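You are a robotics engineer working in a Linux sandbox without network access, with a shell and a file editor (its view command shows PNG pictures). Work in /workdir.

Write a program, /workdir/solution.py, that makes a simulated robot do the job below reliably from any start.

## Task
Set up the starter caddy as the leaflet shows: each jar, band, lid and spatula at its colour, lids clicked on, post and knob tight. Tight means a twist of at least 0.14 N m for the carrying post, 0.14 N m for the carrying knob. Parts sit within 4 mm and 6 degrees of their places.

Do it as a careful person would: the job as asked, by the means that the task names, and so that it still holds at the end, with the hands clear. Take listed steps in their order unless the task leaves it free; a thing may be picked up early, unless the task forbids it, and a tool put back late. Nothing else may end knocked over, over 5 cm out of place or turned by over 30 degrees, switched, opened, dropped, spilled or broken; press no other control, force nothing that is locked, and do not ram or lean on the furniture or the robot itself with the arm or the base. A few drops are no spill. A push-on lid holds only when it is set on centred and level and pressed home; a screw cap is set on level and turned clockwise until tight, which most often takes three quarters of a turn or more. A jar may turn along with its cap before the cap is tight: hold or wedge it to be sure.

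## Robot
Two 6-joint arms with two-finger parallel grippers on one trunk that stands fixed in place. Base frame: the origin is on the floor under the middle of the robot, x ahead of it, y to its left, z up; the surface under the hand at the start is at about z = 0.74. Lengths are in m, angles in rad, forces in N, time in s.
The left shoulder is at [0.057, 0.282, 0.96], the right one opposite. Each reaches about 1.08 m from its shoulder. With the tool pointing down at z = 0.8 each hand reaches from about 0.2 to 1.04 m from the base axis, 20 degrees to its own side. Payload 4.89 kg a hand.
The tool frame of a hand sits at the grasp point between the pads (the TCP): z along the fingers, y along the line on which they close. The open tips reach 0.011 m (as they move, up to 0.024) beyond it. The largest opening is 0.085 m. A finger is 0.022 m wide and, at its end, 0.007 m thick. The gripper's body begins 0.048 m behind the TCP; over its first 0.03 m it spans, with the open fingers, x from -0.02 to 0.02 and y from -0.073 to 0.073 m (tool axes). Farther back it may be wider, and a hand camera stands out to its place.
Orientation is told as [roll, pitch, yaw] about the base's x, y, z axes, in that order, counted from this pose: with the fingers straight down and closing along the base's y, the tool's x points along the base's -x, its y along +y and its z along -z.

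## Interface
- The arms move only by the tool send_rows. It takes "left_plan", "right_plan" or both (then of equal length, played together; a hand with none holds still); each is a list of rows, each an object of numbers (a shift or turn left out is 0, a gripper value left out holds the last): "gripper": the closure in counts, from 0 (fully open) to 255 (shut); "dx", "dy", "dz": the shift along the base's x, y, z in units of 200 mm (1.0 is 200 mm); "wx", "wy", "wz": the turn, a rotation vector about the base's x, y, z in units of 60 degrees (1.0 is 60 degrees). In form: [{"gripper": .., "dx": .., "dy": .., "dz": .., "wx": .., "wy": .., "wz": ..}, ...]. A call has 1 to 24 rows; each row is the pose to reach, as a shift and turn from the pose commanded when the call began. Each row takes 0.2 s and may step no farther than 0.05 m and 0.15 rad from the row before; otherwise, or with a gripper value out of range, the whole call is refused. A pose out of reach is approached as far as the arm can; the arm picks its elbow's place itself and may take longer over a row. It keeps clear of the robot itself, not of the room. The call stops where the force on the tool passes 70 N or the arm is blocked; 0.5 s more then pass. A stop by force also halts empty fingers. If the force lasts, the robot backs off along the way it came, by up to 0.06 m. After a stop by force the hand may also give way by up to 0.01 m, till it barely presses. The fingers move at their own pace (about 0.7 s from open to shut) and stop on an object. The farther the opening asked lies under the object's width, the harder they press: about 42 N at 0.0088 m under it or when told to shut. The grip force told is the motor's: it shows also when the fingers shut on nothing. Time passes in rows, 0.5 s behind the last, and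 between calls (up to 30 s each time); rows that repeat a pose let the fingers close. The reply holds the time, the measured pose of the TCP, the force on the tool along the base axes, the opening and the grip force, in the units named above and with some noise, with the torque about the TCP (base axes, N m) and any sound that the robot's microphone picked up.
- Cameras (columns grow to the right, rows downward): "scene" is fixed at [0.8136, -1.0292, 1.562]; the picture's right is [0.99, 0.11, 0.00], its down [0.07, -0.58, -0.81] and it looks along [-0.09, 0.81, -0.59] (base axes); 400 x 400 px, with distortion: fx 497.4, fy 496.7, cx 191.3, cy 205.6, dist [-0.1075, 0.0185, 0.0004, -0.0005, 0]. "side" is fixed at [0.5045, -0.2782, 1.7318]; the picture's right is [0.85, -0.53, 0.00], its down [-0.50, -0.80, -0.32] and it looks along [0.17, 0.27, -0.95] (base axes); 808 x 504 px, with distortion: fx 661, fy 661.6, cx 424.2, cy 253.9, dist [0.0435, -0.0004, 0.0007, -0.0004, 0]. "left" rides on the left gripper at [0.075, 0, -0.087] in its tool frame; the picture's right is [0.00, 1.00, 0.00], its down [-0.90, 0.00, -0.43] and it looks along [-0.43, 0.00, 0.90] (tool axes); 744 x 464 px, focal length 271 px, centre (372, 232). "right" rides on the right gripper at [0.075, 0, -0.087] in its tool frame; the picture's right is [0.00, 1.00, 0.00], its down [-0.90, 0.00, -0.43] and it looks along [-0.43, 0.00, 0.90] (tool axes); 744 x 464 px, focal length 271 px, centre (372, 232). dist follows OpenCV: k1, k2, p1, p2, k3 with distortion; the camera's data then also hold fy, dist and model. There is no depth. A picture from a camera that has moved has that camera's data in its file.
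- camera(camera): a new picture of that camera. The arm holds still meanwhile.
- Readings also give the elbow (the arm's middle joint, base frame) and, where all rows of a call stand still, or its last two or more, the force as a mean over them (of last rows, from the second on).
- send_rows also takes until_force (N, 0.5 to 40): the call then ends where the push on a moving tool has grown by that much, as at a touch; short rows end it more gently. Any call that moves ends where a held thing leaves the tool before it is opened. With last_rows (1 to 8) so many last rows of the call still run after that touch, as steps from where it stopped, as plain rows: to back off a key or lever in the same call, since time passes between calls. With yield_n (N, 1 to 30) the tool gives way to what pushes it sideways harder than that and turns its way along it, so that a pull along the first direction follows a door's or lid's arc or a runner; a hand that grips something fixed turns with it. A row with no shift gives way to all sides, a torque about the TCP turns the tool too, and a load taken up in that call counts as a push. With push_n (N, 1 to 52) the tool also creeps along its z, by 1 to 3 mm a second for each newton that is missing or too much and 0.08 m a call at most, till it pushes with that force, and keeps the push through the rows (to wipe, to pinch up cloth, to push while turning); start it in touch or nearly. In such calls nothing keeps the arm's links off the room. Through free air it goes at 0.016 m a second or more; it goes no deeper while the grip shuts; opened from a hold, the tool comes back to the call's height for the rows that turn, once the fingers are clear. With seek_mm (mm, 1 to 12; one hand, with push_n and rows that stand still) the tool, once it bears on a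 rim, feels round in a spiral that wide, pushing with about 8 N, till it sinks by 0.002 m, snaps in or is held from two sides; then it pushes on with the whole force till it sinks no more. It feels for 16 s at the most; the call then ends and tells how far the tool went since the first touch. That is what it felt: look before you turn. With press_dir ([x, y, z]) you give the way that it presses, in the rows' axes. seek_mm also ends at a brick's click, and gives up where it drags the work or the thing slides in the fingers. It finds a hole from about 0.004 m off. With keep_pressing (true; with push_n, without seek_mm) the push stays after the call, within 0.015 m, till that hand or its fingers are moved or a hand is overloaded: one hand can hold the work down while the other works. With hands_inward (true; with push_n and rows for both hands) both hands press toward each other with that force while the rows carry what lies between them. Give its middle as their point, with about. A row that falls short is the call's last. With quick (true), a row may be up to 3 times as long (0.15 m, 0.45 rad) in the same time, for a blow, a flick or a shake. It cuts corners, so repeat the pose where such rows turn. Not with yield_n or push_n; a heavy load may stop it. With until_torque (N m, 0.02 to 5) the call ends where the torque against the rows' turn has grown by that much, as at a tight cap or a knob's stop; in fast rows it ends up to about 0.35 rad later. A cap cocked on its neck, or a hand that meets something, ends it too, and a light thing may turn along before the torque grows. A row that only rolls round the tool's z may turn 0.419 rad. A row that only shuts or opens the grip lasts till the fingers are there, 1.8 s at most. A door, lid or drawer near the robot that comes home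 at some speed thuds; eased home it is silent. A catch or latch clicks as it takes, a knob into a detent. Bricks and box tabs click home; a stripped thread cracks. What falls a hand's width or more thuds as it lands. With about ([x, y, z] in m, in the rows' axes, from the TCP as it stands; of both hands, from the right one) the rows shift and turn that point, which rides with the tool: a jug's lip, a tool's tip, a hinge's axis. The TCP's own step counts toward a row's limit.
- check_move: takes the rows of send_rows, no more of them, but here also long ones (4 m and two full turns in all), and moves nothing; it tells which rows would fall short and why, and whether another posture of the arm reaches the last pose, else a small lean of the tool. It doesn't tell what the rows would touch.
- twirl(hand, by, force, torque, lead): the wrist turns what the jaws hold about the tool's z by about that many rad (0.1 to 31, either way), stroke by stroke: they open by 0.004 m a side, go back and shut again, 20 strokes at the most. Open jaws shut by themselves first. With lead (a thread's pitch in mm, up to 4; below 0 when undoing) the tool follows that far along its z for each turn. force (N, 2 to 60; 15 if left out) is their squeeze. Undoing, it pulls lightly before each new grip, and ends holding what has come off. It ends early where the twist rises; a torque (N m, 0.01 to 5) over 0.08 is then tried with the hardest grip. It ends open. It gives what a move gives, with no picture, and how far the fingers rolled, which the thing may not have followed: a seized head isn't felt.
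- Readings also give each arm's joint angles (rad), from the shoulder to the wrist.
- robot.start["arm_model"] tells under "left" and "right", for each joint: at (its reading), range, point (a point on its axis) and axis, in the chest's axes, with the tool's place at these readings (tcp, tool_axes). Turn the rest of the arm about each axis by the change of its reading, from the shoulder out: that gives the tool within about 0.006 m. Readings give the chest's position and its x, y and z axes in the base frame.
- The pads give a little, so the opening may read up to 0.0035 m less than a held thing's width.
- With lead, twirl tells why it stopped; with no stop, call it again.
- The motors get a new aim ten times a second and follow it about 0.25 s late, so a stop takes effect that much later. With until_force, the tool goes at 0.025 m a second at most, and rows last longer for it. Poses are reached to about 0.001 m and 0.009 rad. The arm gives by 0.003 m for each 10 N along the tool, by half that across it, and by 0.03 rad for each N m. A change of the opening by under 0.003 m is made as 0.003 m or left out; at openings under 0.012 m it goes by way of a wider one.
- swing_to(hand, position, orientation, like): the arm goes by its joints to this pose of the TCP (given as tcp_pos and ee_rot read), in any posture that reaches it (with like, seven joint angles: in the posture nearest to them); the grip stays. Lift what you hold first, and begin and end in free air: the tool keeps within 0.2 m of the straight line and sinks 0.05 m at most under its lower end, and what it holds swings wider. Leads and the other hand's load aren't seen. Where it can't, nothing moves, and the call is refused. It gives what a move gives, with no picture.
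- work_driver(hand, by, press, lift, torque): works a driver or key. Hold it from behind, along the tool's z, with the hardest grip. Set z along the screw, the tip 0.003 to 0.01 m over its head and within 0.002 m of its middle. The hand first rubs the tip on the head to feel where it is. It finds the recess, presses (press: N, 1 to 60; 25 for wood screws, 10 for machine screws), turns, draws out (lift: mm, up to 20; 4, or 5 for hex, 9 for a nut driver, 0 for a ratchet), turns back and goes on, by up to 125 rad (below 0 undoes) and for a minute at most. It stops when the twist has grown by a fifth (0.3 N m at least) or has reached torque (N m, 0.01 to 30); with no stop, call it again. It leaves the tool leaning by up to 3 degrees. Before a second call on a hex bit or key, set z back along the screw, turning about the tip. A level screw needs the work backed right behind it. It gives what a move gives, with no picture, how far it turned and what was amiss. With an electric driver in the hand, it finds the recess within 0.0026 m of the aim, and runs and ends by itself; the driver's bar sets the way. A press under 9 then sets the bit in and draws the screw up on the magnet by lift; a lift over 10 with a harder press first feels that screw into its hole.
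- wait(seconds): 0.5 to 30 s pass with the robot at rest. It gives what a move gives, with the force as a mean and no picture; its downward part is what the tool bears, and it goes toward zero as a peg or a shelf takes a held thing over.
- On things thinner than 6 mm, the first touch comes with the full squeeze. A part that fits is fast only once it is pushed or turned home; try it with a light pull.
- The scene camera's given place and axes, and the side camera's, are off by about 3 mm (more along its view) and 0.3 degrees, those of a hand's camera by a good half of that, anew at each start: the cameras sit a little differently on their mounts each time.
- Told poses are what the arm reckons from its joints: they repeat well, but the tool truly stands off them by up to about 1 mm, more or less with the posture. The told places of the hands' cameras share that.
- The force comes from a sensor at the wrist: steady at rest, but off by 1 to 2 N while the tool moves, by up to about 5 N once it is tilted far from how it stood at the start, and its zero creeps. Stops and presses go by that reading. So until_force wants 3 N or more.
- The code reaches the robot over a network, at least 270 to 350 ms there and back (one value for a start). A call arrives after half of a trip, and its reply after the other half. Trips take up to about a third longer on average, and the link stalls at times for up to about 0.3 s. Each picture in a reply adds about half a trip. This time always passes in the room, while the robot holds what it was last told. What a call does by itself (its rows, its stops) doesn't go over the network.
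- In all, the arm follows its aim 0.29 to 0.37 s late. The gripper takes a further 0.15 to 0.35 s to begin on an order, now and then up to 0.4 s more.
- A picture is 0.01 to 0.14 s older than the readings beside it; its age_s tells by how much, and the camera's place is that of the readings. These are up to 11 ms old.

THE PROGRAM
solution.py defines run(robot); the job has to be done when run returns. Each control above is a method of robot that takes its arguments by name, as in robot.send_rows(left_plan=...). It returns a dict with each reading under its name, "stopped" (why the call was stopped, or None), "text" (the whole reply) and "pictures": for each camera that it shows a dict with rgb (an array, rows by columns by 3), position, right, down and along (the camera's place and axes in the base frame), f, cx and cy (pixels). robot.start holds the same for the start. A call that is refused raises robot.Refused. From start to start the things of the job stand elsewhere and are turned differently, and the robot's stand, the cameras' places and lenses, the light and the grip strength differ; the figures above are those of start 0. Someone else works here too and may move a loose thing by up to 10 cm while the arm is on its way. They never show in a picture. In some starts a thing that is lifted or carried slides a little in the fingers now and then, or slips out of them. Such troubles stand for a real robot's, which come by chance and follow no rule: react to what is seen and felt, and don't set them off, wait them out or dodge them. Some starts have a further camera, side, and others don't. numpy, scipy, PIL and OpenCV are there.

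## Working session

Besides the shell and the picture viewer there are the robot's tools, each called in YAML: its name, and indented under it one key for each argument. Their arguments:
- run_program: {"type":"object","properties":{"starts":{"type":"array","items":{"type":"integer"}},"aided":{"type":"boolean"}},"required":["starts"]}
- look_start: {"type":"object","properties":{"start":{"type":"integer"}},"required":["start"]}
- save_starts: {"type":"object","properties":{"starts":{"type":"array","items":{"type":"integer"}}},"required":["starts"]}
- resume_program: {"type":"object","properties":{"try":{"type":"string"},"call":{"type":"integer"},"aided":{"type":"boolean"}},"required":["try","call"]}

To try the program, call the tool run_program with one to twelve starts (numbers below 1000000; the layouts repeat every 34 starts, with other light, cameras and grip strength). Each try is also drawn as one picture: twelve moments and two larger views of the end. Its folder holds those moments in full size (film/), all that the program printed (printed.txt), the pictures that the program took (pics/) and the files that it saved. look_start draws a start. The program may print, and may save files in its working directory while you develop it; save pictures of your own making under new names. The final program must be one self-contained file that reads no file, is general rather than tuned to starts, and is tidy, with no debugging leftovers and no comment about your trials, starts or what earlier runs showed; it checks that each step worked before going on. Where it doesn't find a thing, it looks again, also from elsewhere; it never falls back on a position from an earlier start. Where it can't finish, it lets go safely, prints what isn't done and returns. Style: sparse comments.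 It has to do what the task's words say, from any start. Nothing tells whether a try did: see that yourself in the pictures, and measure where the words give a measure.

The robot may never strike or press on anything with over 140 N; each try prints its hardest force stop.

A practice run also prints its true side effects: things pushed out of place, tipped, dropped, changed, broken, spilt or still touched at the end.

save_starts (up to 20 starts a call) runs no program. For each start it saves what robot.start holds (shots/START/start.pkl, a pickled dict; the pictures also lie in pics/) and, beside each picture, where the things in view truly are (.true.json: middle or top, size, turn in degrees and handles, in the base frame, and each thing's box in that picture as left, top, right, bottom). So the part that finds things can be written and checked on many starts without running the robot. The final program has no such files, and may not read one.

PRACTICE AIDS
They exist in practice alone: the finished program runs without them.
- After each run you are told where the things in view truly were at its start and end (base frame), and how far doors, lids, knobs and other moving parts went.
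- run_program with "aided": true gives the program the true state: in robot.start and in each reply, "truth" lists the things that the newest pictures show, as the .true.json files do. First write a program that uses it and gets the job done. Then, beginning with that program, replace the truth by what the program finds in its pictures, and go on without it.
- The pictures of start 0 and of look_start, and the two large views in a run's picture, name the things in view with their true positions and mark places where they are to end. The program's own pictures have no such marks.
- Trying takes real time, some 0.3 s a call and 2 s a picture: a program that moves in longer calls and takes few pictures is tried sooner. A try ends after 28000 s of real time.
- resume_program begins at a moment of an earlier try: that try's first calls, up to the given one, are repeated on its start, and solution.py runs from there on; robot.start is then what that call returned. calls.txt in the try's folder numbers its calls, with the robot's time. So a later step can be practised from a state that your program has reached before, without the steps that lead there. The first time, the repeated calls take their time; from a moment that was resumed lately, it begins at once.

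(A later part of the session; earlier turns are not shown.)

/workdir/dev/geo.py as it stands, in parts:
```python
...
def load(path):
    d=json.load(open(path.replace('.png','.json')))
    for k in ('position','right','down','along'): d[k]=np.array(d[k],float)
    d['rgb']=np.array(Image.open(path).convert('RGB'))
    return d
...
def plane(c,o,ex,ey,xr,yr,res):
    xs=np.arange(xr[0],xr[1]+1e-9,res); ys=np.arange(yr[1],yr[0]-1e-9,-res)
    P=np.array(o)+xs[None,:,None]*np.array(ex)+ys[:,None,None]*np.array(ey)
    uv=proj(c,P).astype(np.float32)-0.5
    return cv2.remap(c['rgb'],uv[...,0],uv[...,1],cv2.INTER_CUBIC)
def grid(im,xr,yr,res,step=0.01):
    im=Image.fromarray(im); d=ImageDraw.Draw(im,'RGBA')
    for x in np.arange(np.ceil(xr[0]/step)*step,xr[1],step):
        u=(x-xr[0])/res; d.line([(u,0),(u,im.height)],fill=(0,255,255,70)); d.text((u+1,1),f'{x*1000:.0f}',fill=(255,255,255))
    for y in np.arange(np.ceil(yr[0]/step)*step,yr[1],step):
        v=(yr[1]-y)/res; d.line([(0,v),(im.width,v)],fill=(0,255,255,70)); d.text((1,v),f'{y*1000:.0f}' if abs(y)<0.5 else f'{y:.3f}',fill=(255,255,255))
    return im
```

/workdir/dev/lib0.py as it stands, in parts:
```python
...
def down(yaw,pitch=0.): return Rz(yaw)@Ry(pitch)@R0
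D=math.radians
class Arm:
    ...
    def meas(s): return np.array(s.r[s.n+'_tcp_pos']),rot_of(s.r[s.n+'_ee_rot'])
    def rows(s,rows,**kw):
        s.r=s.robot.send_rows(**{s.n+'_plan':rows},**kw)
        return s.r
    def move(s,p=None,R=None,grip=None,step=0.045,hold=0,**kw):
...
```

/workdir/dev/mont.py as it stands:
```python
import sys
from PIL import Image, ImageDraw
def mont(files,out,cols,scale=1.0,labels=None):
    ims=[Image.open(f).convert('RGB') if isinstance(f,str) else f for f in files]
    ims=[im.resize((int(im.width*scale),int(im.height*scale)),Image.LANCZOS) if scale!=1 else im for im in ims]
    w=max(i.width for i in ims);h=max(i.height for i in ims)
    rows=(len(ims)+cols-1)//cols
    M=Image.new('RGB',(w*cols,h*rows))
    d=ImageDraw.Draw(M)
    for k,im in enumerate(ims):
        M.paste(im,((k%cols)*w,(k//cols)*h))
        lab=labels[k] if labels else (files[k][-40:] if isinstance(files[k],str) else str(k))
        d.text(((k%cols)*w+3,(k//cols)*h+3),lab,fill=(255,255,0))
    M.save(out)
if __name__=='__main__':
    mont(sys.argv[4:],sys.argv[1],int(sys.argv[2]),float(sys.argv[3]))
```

View /tmp/a.png

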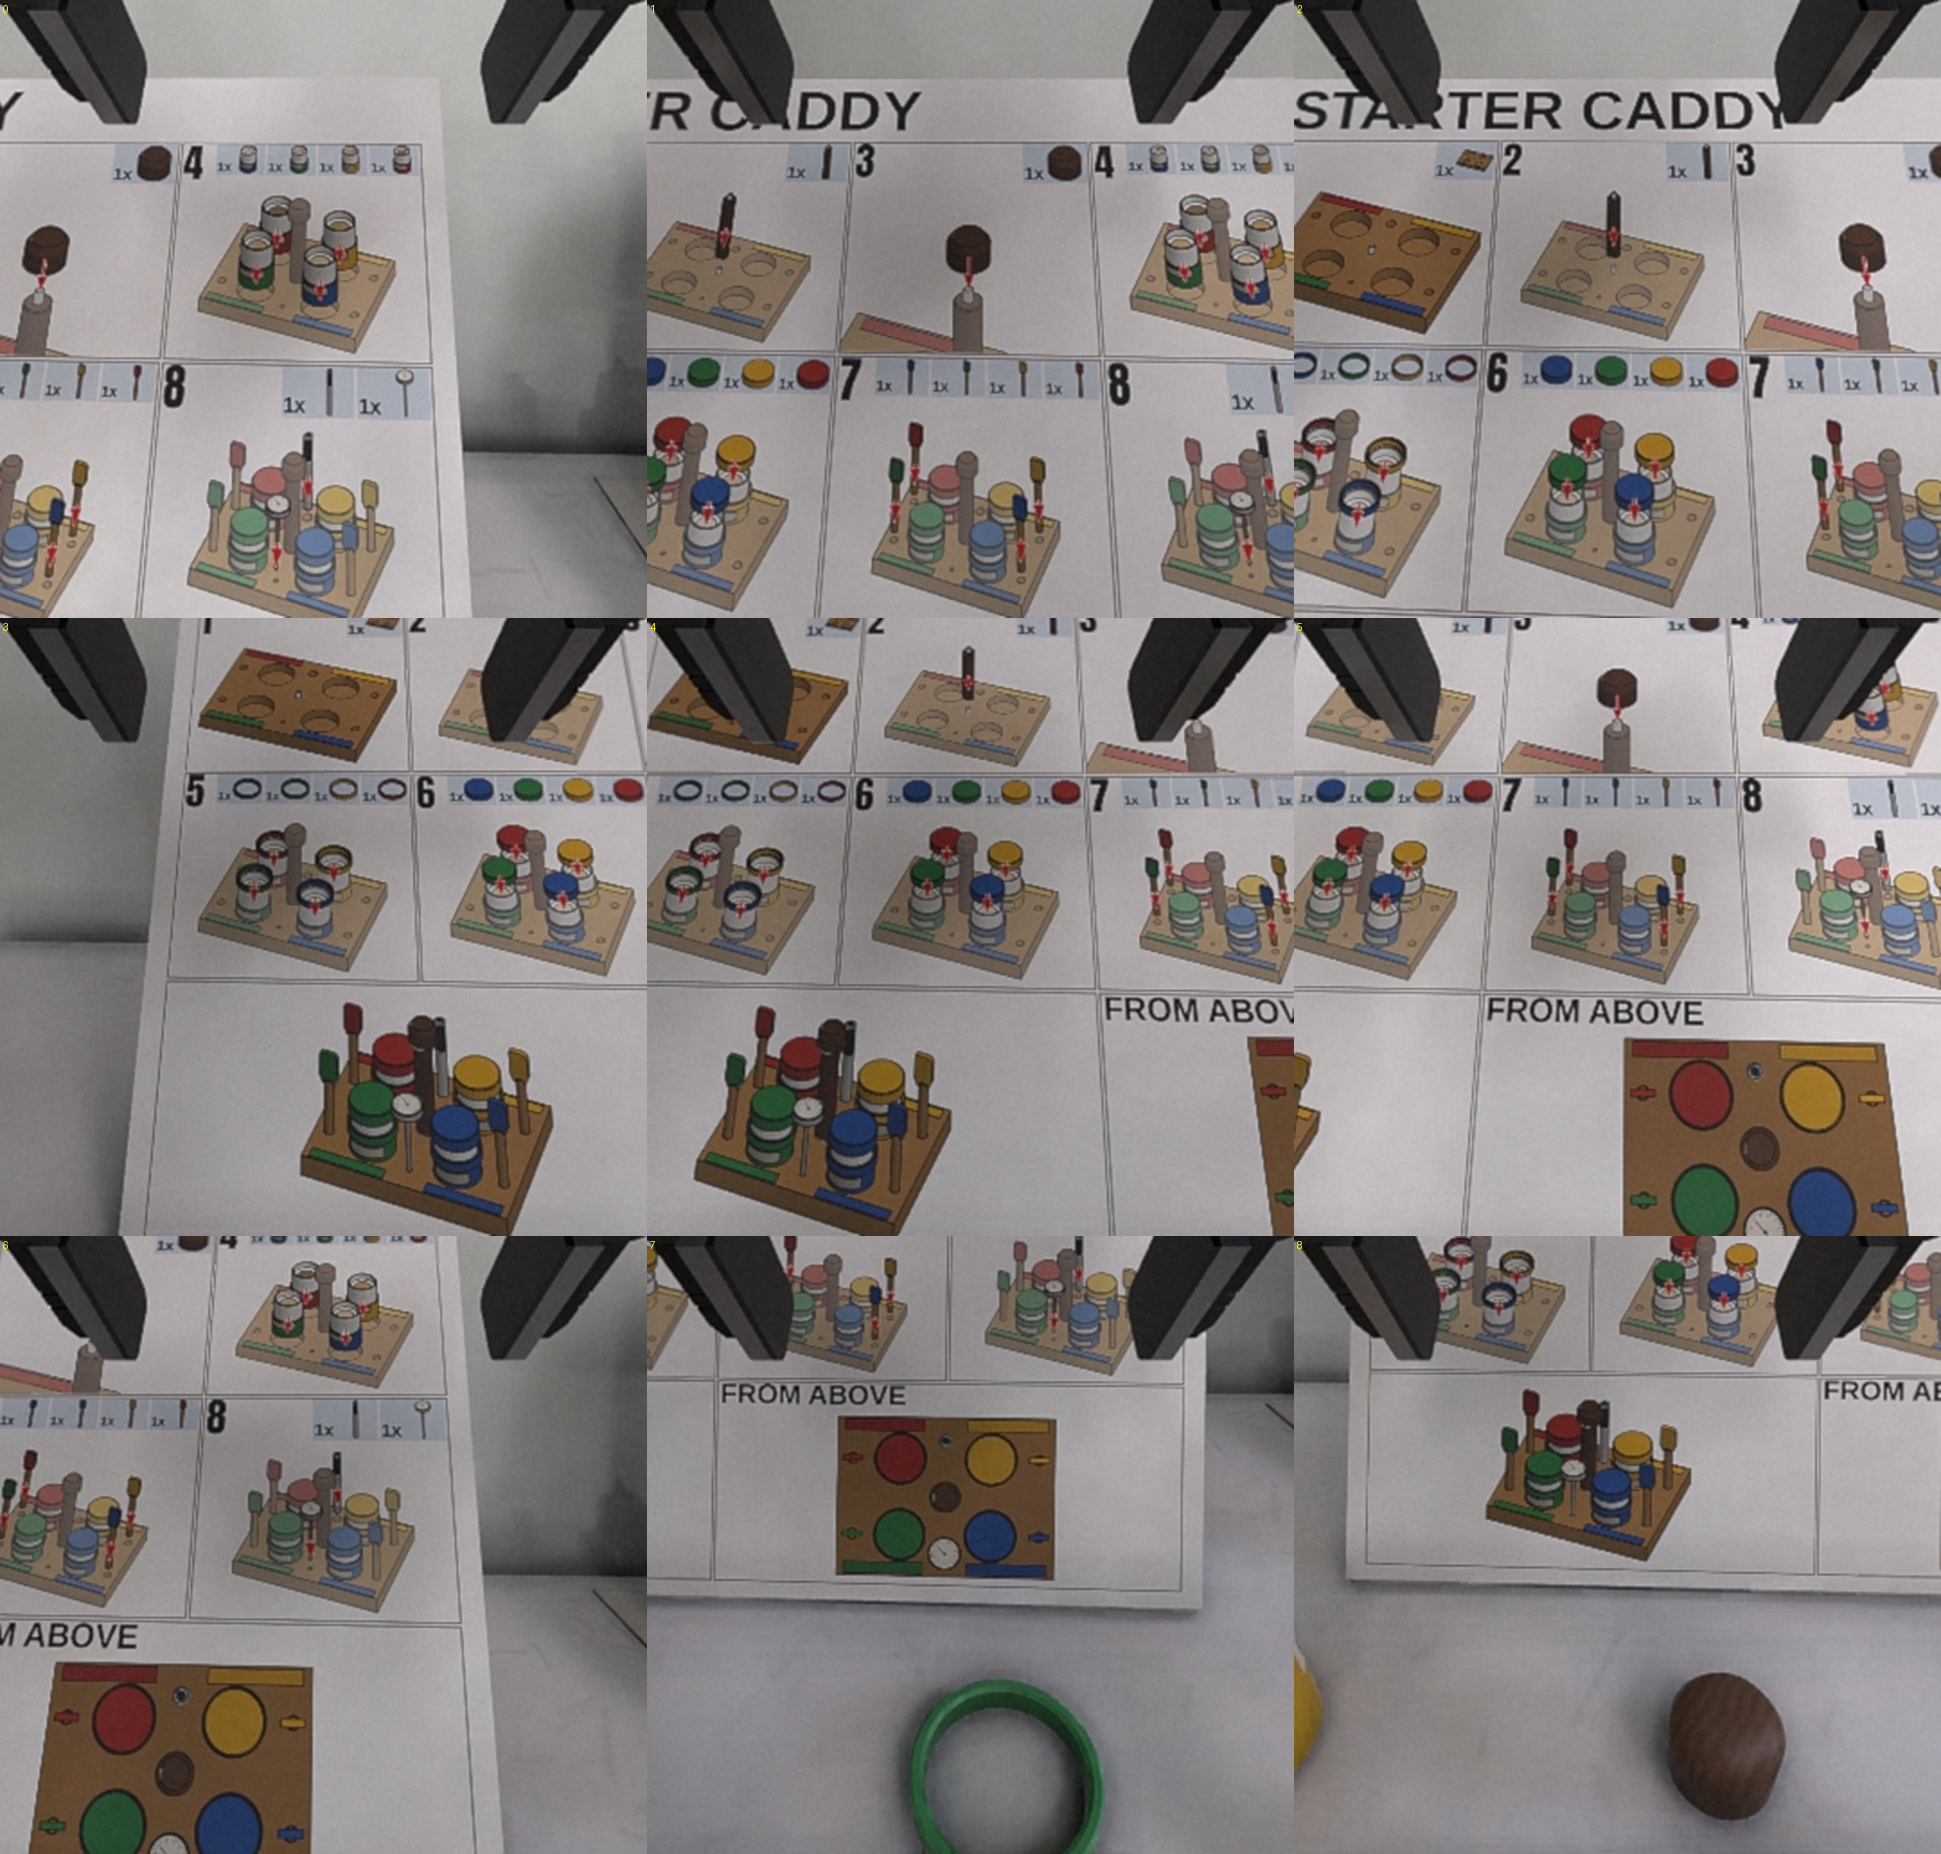

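View /tmp/b.png

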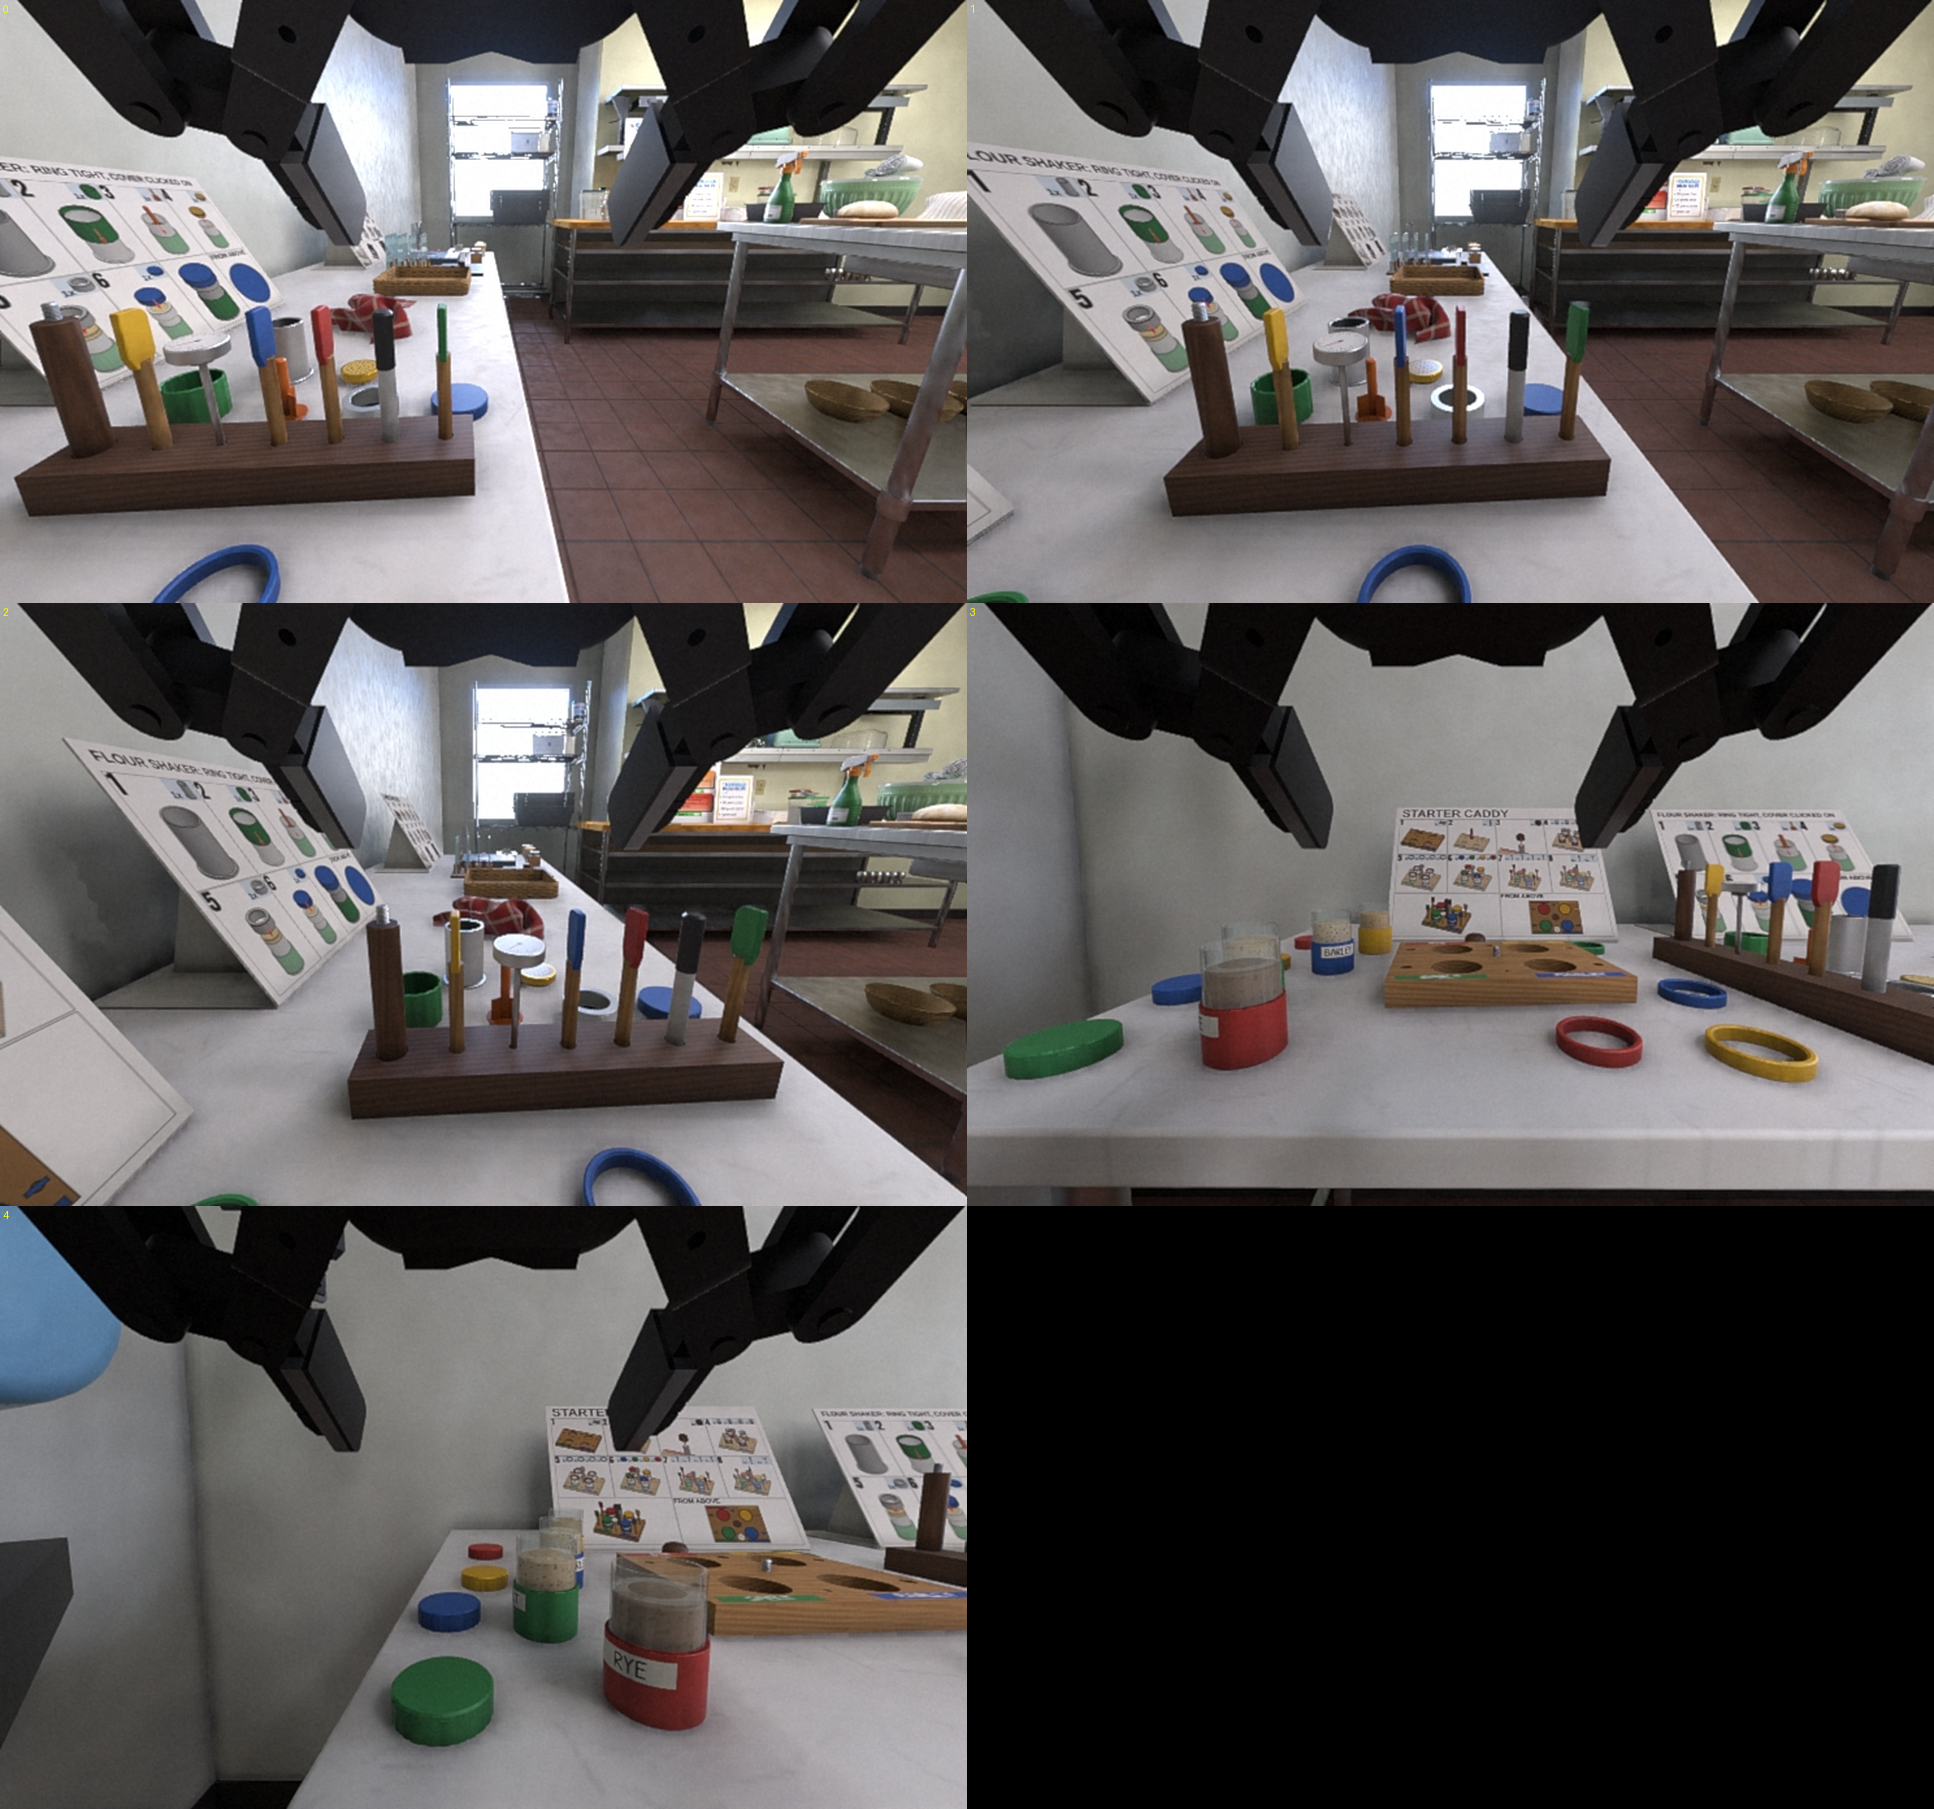

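```bash
cd /workdir; python3 -c "
import sys; sys.path.insert(0,'dev')
from geo import *
from mont import mont
P='runs/004_start2/pics/'
c={k:load(P+k+'_right.png') for k in ['021','023','029','031','033','037','041']}
a=np.radians(-41+90); ex=-np.array([np.cos(a),np.sin(a),0]); ey=[0,0,1]
o=np.array([0.847,-0.221,0])
res=0.00017
xr=(-0.155,0.0);yr=(0.735,0.89)
A=grid(plane(c['033'],o,ex,ey,xr,yr,res),xr,yr,res)
xr=(-0.015,0.14)
B=grid(plane(c['029'],o,ex,ey,xr,yr,res),xr,yr,res)
def side(cam,p,xr,yr,res):
    d=np.array(p)-cam['position'][:2]; d/=np.linalg.norm(d)
    return grid(plane(cam,[p[0],p[1],0],[d[1],-d[0],0],[0,0,1],xr,yr,res),xr,yr,res)
C=side(c['041'],(0.417,0.033),(-0.06,0.06),(0.72,0.84),0.00017)
Dd=side(c['037'],(0.417,0.033),(-0.06,0.06),(0.72,0.84),0.00017)
mont([A,B,C,Dd],'/tmp/a.png',2)
"
```

```text
(no output)
```

View /tmp/a.png

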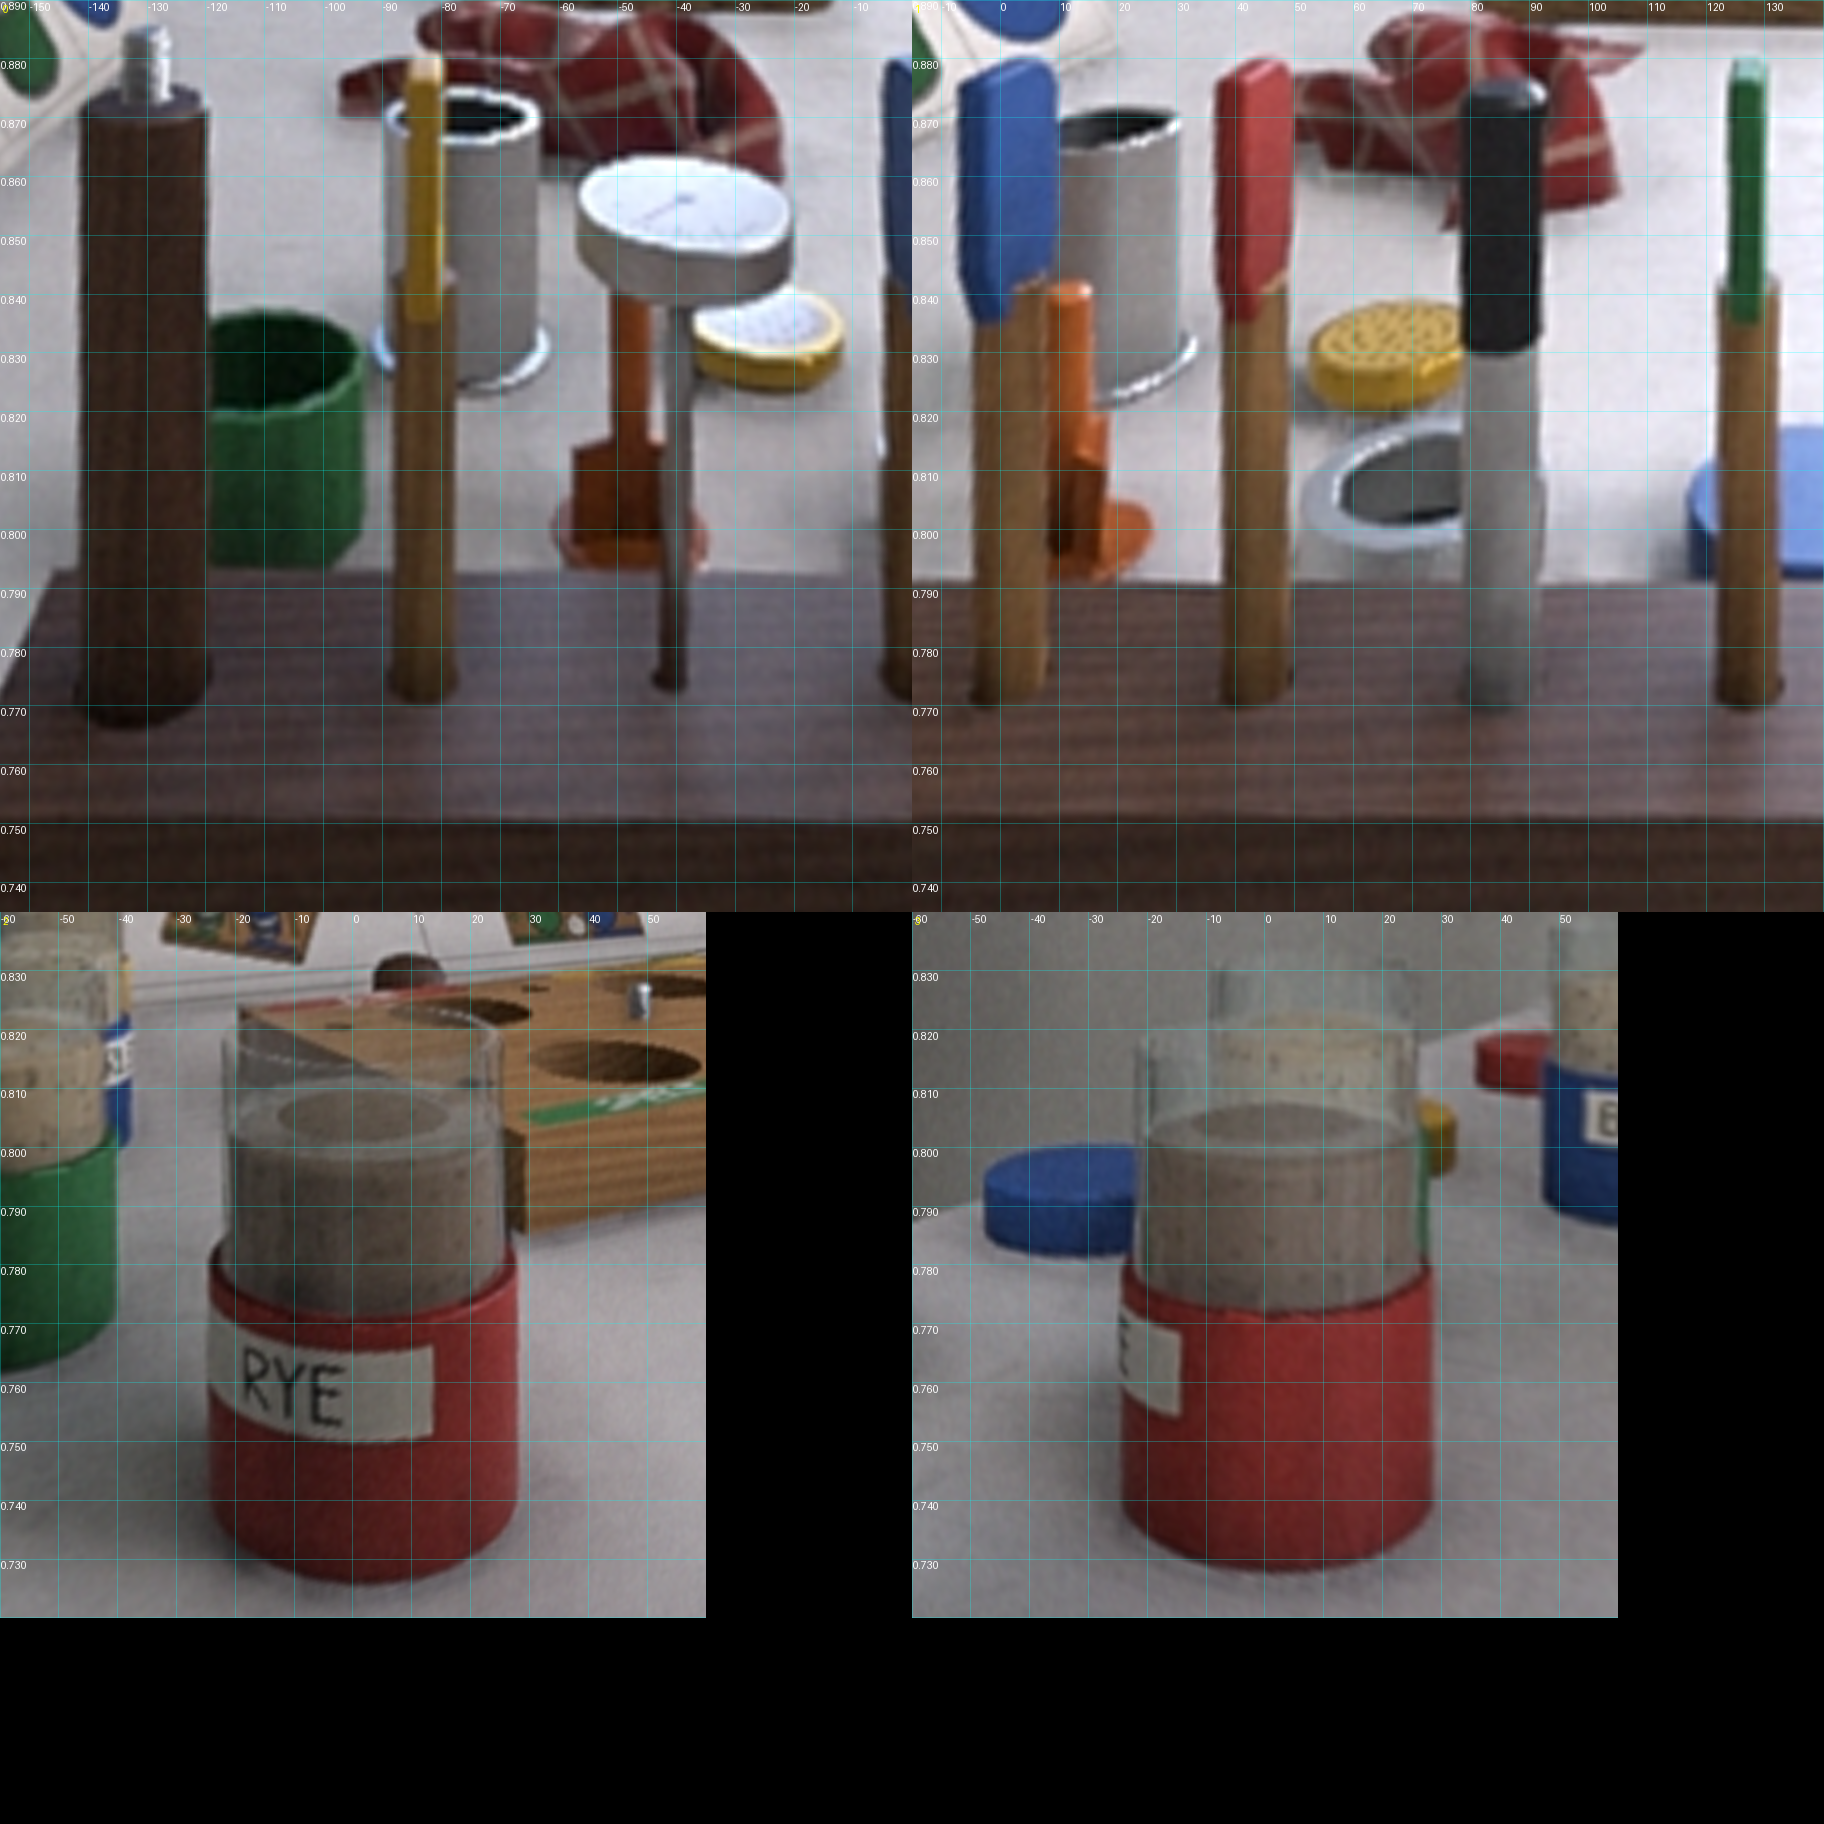

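```bash
cd /workdir; cat > dev/truth.py <<'EOF'
import json,glob
def truth(i):
    T={}
    for f in glob.glob(f'/workdir/shots/{i%34}/pics/*.true.json'):
        for th in json.load(open(f))['things']: T[(th['name'],tuple(th['centre']))]=th
    return list(T.values())
EOF
python3 -c "
import sys; sys.path.insert(0,'dev')
from geo import *
from mont import mont
from truth import truth
ims=[];labs=[]
for i in range(34):
    T=truth(i)
    th=[t for t in T if t['name']=='long thermometer'][0]
    sp=[t for t in T if t['name']=='jar spatula']
    pen=[t for t in T if t['name']=='marker pen'][0]
    a=np.radians(pen['yaw']+90); post=np.array(pen['centre'][:2])+0.216*np.array([np.cos(a),np.sin(a)])
    dR=lambda p:np.hypot(p[0]-0.06,p[1]+0.42); dL=lambda p:np.hypot(p[0]-0.06,p[1]-0.42)
    b=T[0]['centre']
    print(i,'post R %.3f L %.3f'%(dR(post),dL(post)),'therm R %.3f L %.3f'%(dR(th['centre']),dL(th['centre'])),th['tilt'],'base R %.2f L %.2f'%(dR(b),dL(b)),'worst other %.3f'%max(min(dR(t['centre']),dL(t['centre'])) for t in T if t['name'] in('level band','jar lid') or 'starter' in t['name']))
    if th['tilt']<10: continue
    c=load(f'shots/{i}/pics/000_side.png')
    res=0.0012; x,y=th['centre'][:2]
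    im=Image.fromarray(plane(c,[x,y,0.745],[0,-1,0],[1,0,0],(-0.19,0.19),(-0.19,0.19),res)); d=ImageDraw.Draw(im)
    for sy in (-0.42,0.42):
        u=(y-sy+0.19)/res; v=(x-0.06+0.19)/res
        for r,col in ((0.915,'lime'),(1.04,'red')): d.ellipse([u-r/res,v-r/res,u+r/res,v+r/res],outline=col)
    ims.append(im); labs.append(str(i))
mont(ims,'/tmp/a.png',6,labels=labs)
"
```

```text
0 post R 0.960 L 1.041 therm R 0.701 L 1.008 81 base R 0.74 L 0.75 worst other 0.860
1 post R 1.032 L 1.025 therm R 0.735 L 0.944 81 base R 0.83 L 0.72 worst other 0.950
2 post R 0.923 L 1.027 therm R 0.844 L 1.015 3 base R 0.75 L 0.74 worst other 0.935
3 post R 0.960 L 1.041 therm R 1.019 L 1.117 81 base R 0.74 L 0.73 worst other 0.894
4 post R 1.002 L 1.067 therm R 0.890 L 0.816 81 base R 0.74 L 0.73 worst other 0.922
5 post R 0.950 L 1.038 therm R 1.061 L 1.066 81 base R 0.79 L 0.74 worst other 0.895
6 post R 0.873 L 1.086 therm R 0.784 L 1.015 3 base R 0.84 L 0.80 worst other 0.931
7 post R 0.996 L 0.956 therm R 0.673 L 0.885 81 base R 0.68 L 0.57 worst other 0.833
8 post R 0.945 L 1.025 therm R 1.040 L 1.072 81 base R 0.67 L 0.72 worst other 0.870
9 post R 0.993 L 1.033 therm R 0.908 L 1.004 3 base R 0.73 L 0.73 worst other 0.878
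10 post R 0.984 L 1.016 therm R 0.899 L 0.986 3 base R 0.67 L 0.67 worst other 0.850
11 post R 0.794 L 1.030 therm R 0.961 L 0.986 81 base R 0.85 L 0.81 worst other 0.893
12 post R 0.858 L 1.088 therm R 0.770 L 1.018 3 base R 0.79 L 0.76 worst other 0.904
13 post R 1.013 L 1.042 therm R 0.929 L 1.013 3 base R 0.74 L 0.73 worst other 0.928
14 post R 1.026 L 0.987 therm R 0.687 L 0.707 81 base R 0.83 L 0.66 worst other 0.853
15 post R 0.897 L 1.023 therm R 1.051 L 1.079 81 base R 0.67 L 0.70 worst other 0.897
16 post R 1.020 L 1.061 therm R 0.764 L 1.014 81 base R 0.73 L 0.71 worst other 0.965
17 post R 1.056 L 1.000 therm R 0.993 L 0.808 81 base R 0.79 L 0.66 worst other 0.875
18 post R 0.887 L 1.025 therm R 0.982 L 1.106 81 base R 0.67 L 0.72 worst other 0.888
19 post R 0.903 L 1.038 therm R 0.990 L 1.063 81 base R 0.70 L 0.73 worst other 0.895
20 post R 0.973 L 1.012 therm R 0.887 L 0.983 3 base R 0.79 L 0.68 worst other 0.852
21 post R 0.977 L 1.031 therm R 0.895 L 1.010 3 base R 0.79 L 0.74 worst other 0.910
22 post R 0.916 L 1.040 therm R 0.555 L 0.745 81 base R 0.75 L 0.78 worst other 0.869
23 post R 0.926 L 1.034 therm R 0.846 L 1.017 3 base R 0.68 L 0.72 worst other 0.874
24 post R 0.953 L 0.940 therm R 0.645 L 0.661 81 base R 0.78 L 0.64 worst other 0.855
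25 post R 0.936 L 1.006 therm R 1.009 L 1.044 81 base R 0.69 L 0.71 worst other 0.862
26 post R 1.006 L 1.067 therm R 0.680 L 0.959 81 base R 0.79 L 0.74 worst other 0.922
27 post R 0.963 L 0.966 therm R 1.081 L 1.010 81 base R 0.78 L 0.64 worst other 0.822
28 post R 0.896 L 0.962 therm R 0.907 L 0.846 87 base R 0.73 L 0.68 worst other 0.877
29 post R 0.853 L 1.140 therm R 0.763 L 1.069 3 base R 0.80 L 0.84 worst other 0.884
30 post R 0.908 L 1.018 therm R 0.825 L 0.997 3 base R 0.75 L 0.74 worst other 0.934
31 post R 0.969 L 1.047 therm R 0.657 L 0.973 81 base R 0.74 L 0.73 worst other 0.896
32 post R 0.881 L 1.099 therm R 0.699 L 0.901 81 base R 0.85 L 0.81 worst other 0.939
33 post R 0.915 L 1.029 therm R 1.026 L 1.029 81 base R 0.70 L 0.73 worst other 0.911
```

View /tmp/a.png

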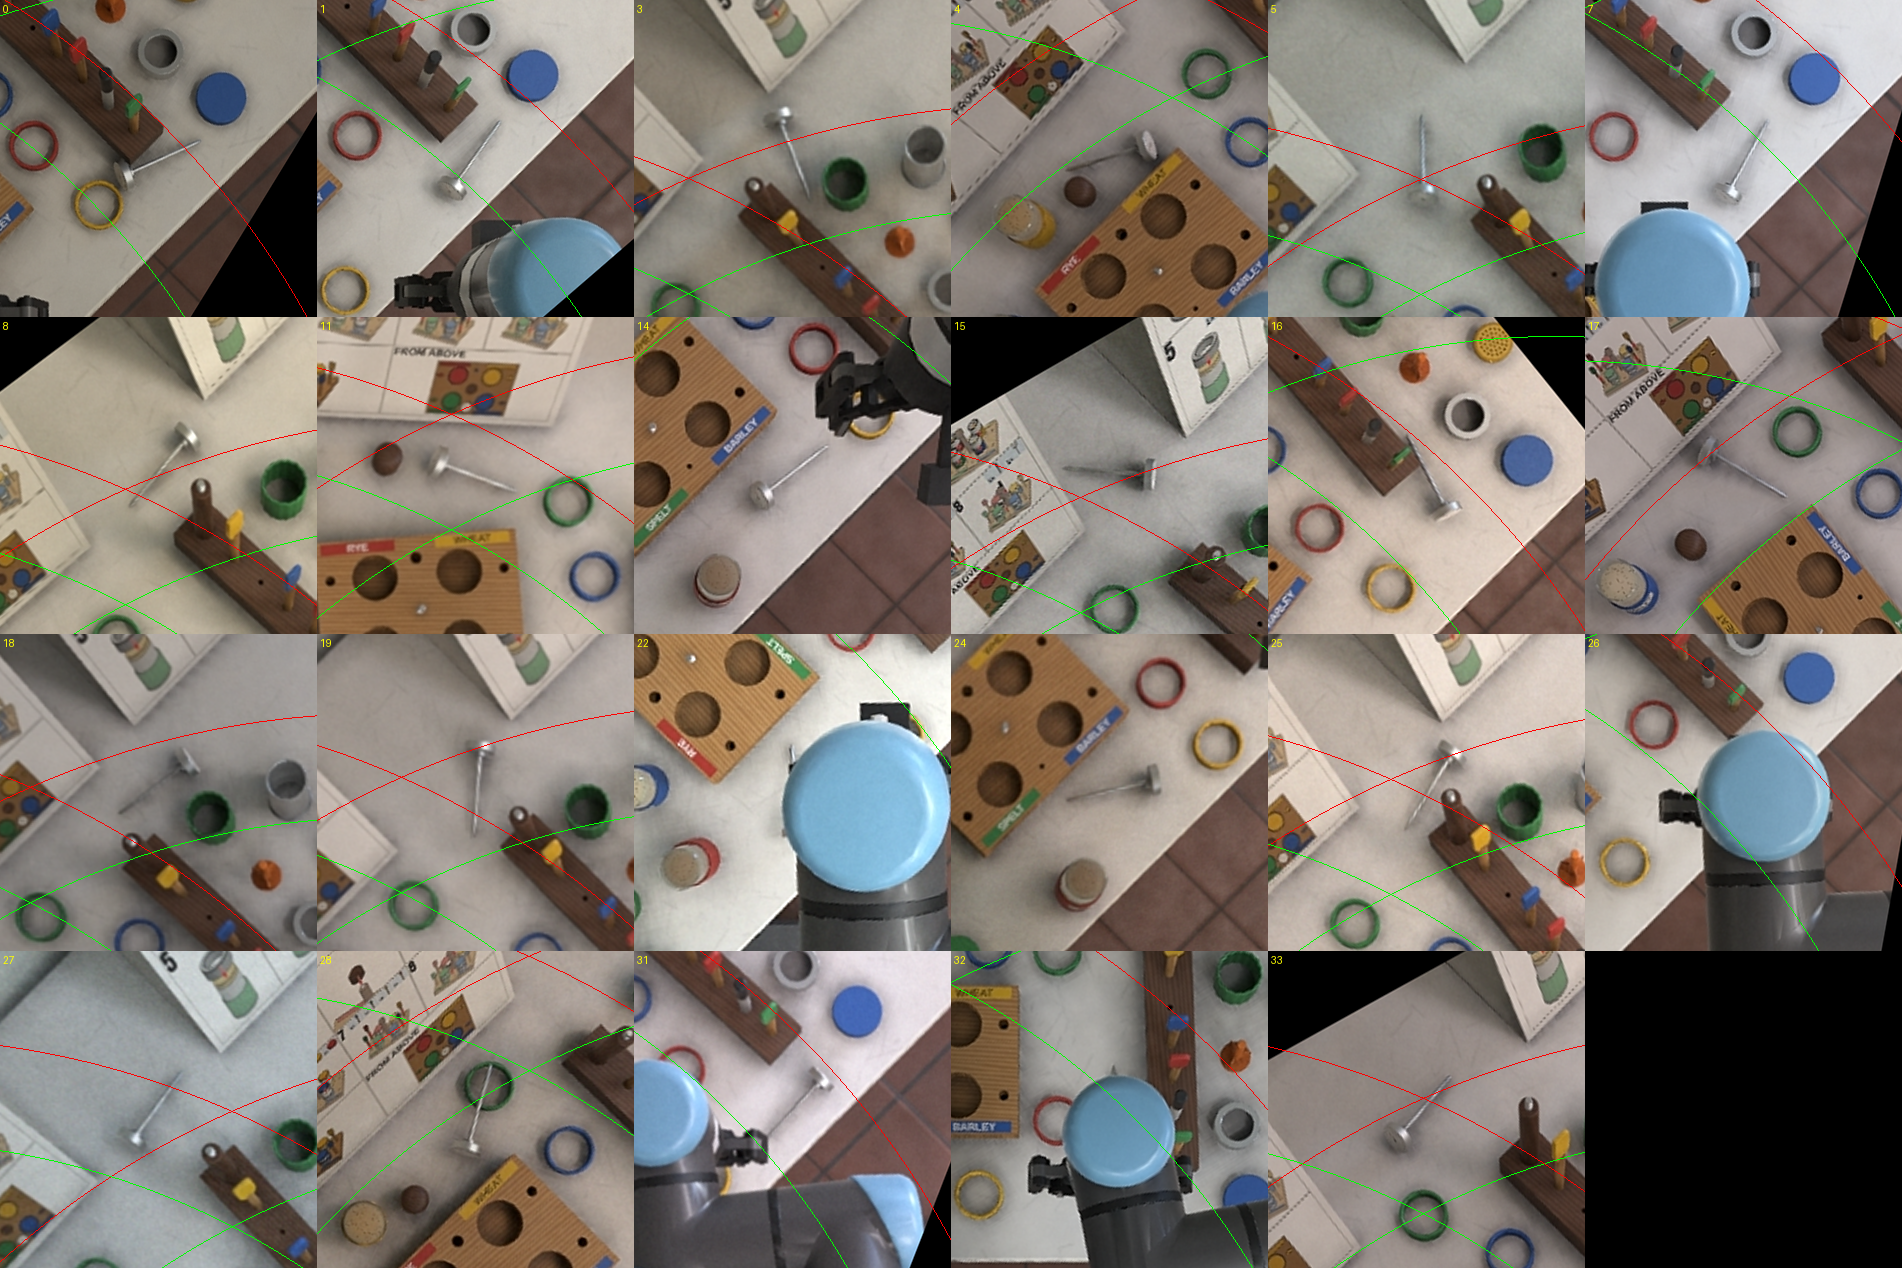

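```bash
cd /workdir
cat dev/lib0.py > solution.py; cat >> solution.py <<'EOF'
def show(r,n,tag=''):
    print(tag,'t',r['time'],r[n+'_tcp_pos'],r[n+'_ee_rot'],'F',r[n+'_wrist_force'],'T',r[n+'_wrist_torque'],'w',r[n+'_gripper_width'],r[n+'_gripper_force'],'stop',r['stopped'])
    extra=[l for l in r['text'].split('\n') if not l.startswith(('time','left_','right_','chest','left joints','right joints'))]
    if extra: print('   ',extra)
def find(r,name): return [t for t in r['truth'] if name in t['name']]
def run(robot):
    L=Arm(robot,'left'); A=Arm(robot,'right'); n='right'
    L.move([0.40,0.5,1.1])
    for g in range(0,256,17):
        r=A.move(grip=g,hold=1); print(g,r['right_gripper_width'],r['right_gripper_force'],r['time'])
    robot.camera(camera='right')
    A.move(grip=0)
    b=find(robot.start,'caddy base')[0]; bc=np.array(b['centre'][:2])
    A.move([bc[0],bc[1],1.0]); r=robot.camera(camera='right'); print([(t['name'],t['centre'],t['size']) for t in r['truth']])
    pen=find(robot.start,'marker')[0]; a=D(pen['yaw']+90)
    post=np.array(pen['centre'][:2])+0.216*np.array([np.cos(a),np.sin(a)])
    A.move([*post,0.93],down(a),grip=120); r=robot.camera(camera='right'); print([(t['name'],t['centre'],t['size']) for t in r['truth']])
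    show(A.move([*post,0.86],hold=2),n,'at post')
    show(A.move(grip=255),n,'grip')
    show(A.move([*post,0.91],hold=2,step=0.01),n,'lift'); robot.camera(camera='right')
    A.move([*post,0.93])
    show(A.move([*bc,0.93]),n)
    show(A.move([*bc,0.90],hold=2),n,'over'); r=robot.camera(camera='right'); print([(t['name'],t['centre'],t['size']) for t in r['truth']])
    show(A.move([*bc,0.875],step=0.002,until_force=5),n,'touch'); robot.camera(camera='right')
    show(A.rows([{}]*3,push_n=8,seek_mm=4),n,'seek'); robot.camera(camera='right')
    A.p,A.R=A.meas()
    for k in range(6):
        r=A.rows([{'wz':-0.1*i} for i in range(1,6)]+[{'wz':-0.5}]*2,push_n=6,until_torque=0.15); show(r,n,'turn')
        if r['stopped']: break
    for k in range(3):
        A.r=robot.twirl(hand=n,by=12,force=20,torque=0.25,lead=1.25); show(A.r,n,'twirl')
        r=robot.camera(camera='right'); print([(t['name'],t['centre'],t['yaw']) for t in r['truth'] if 'post' in t['name'] or 'base' in t['name']])
    A.p,A.R=A.meas()
    A.move(A.p+[0,0,0.08],grip=0); robot.camera(camera='right')
EOF
```

```text
(no output)
```

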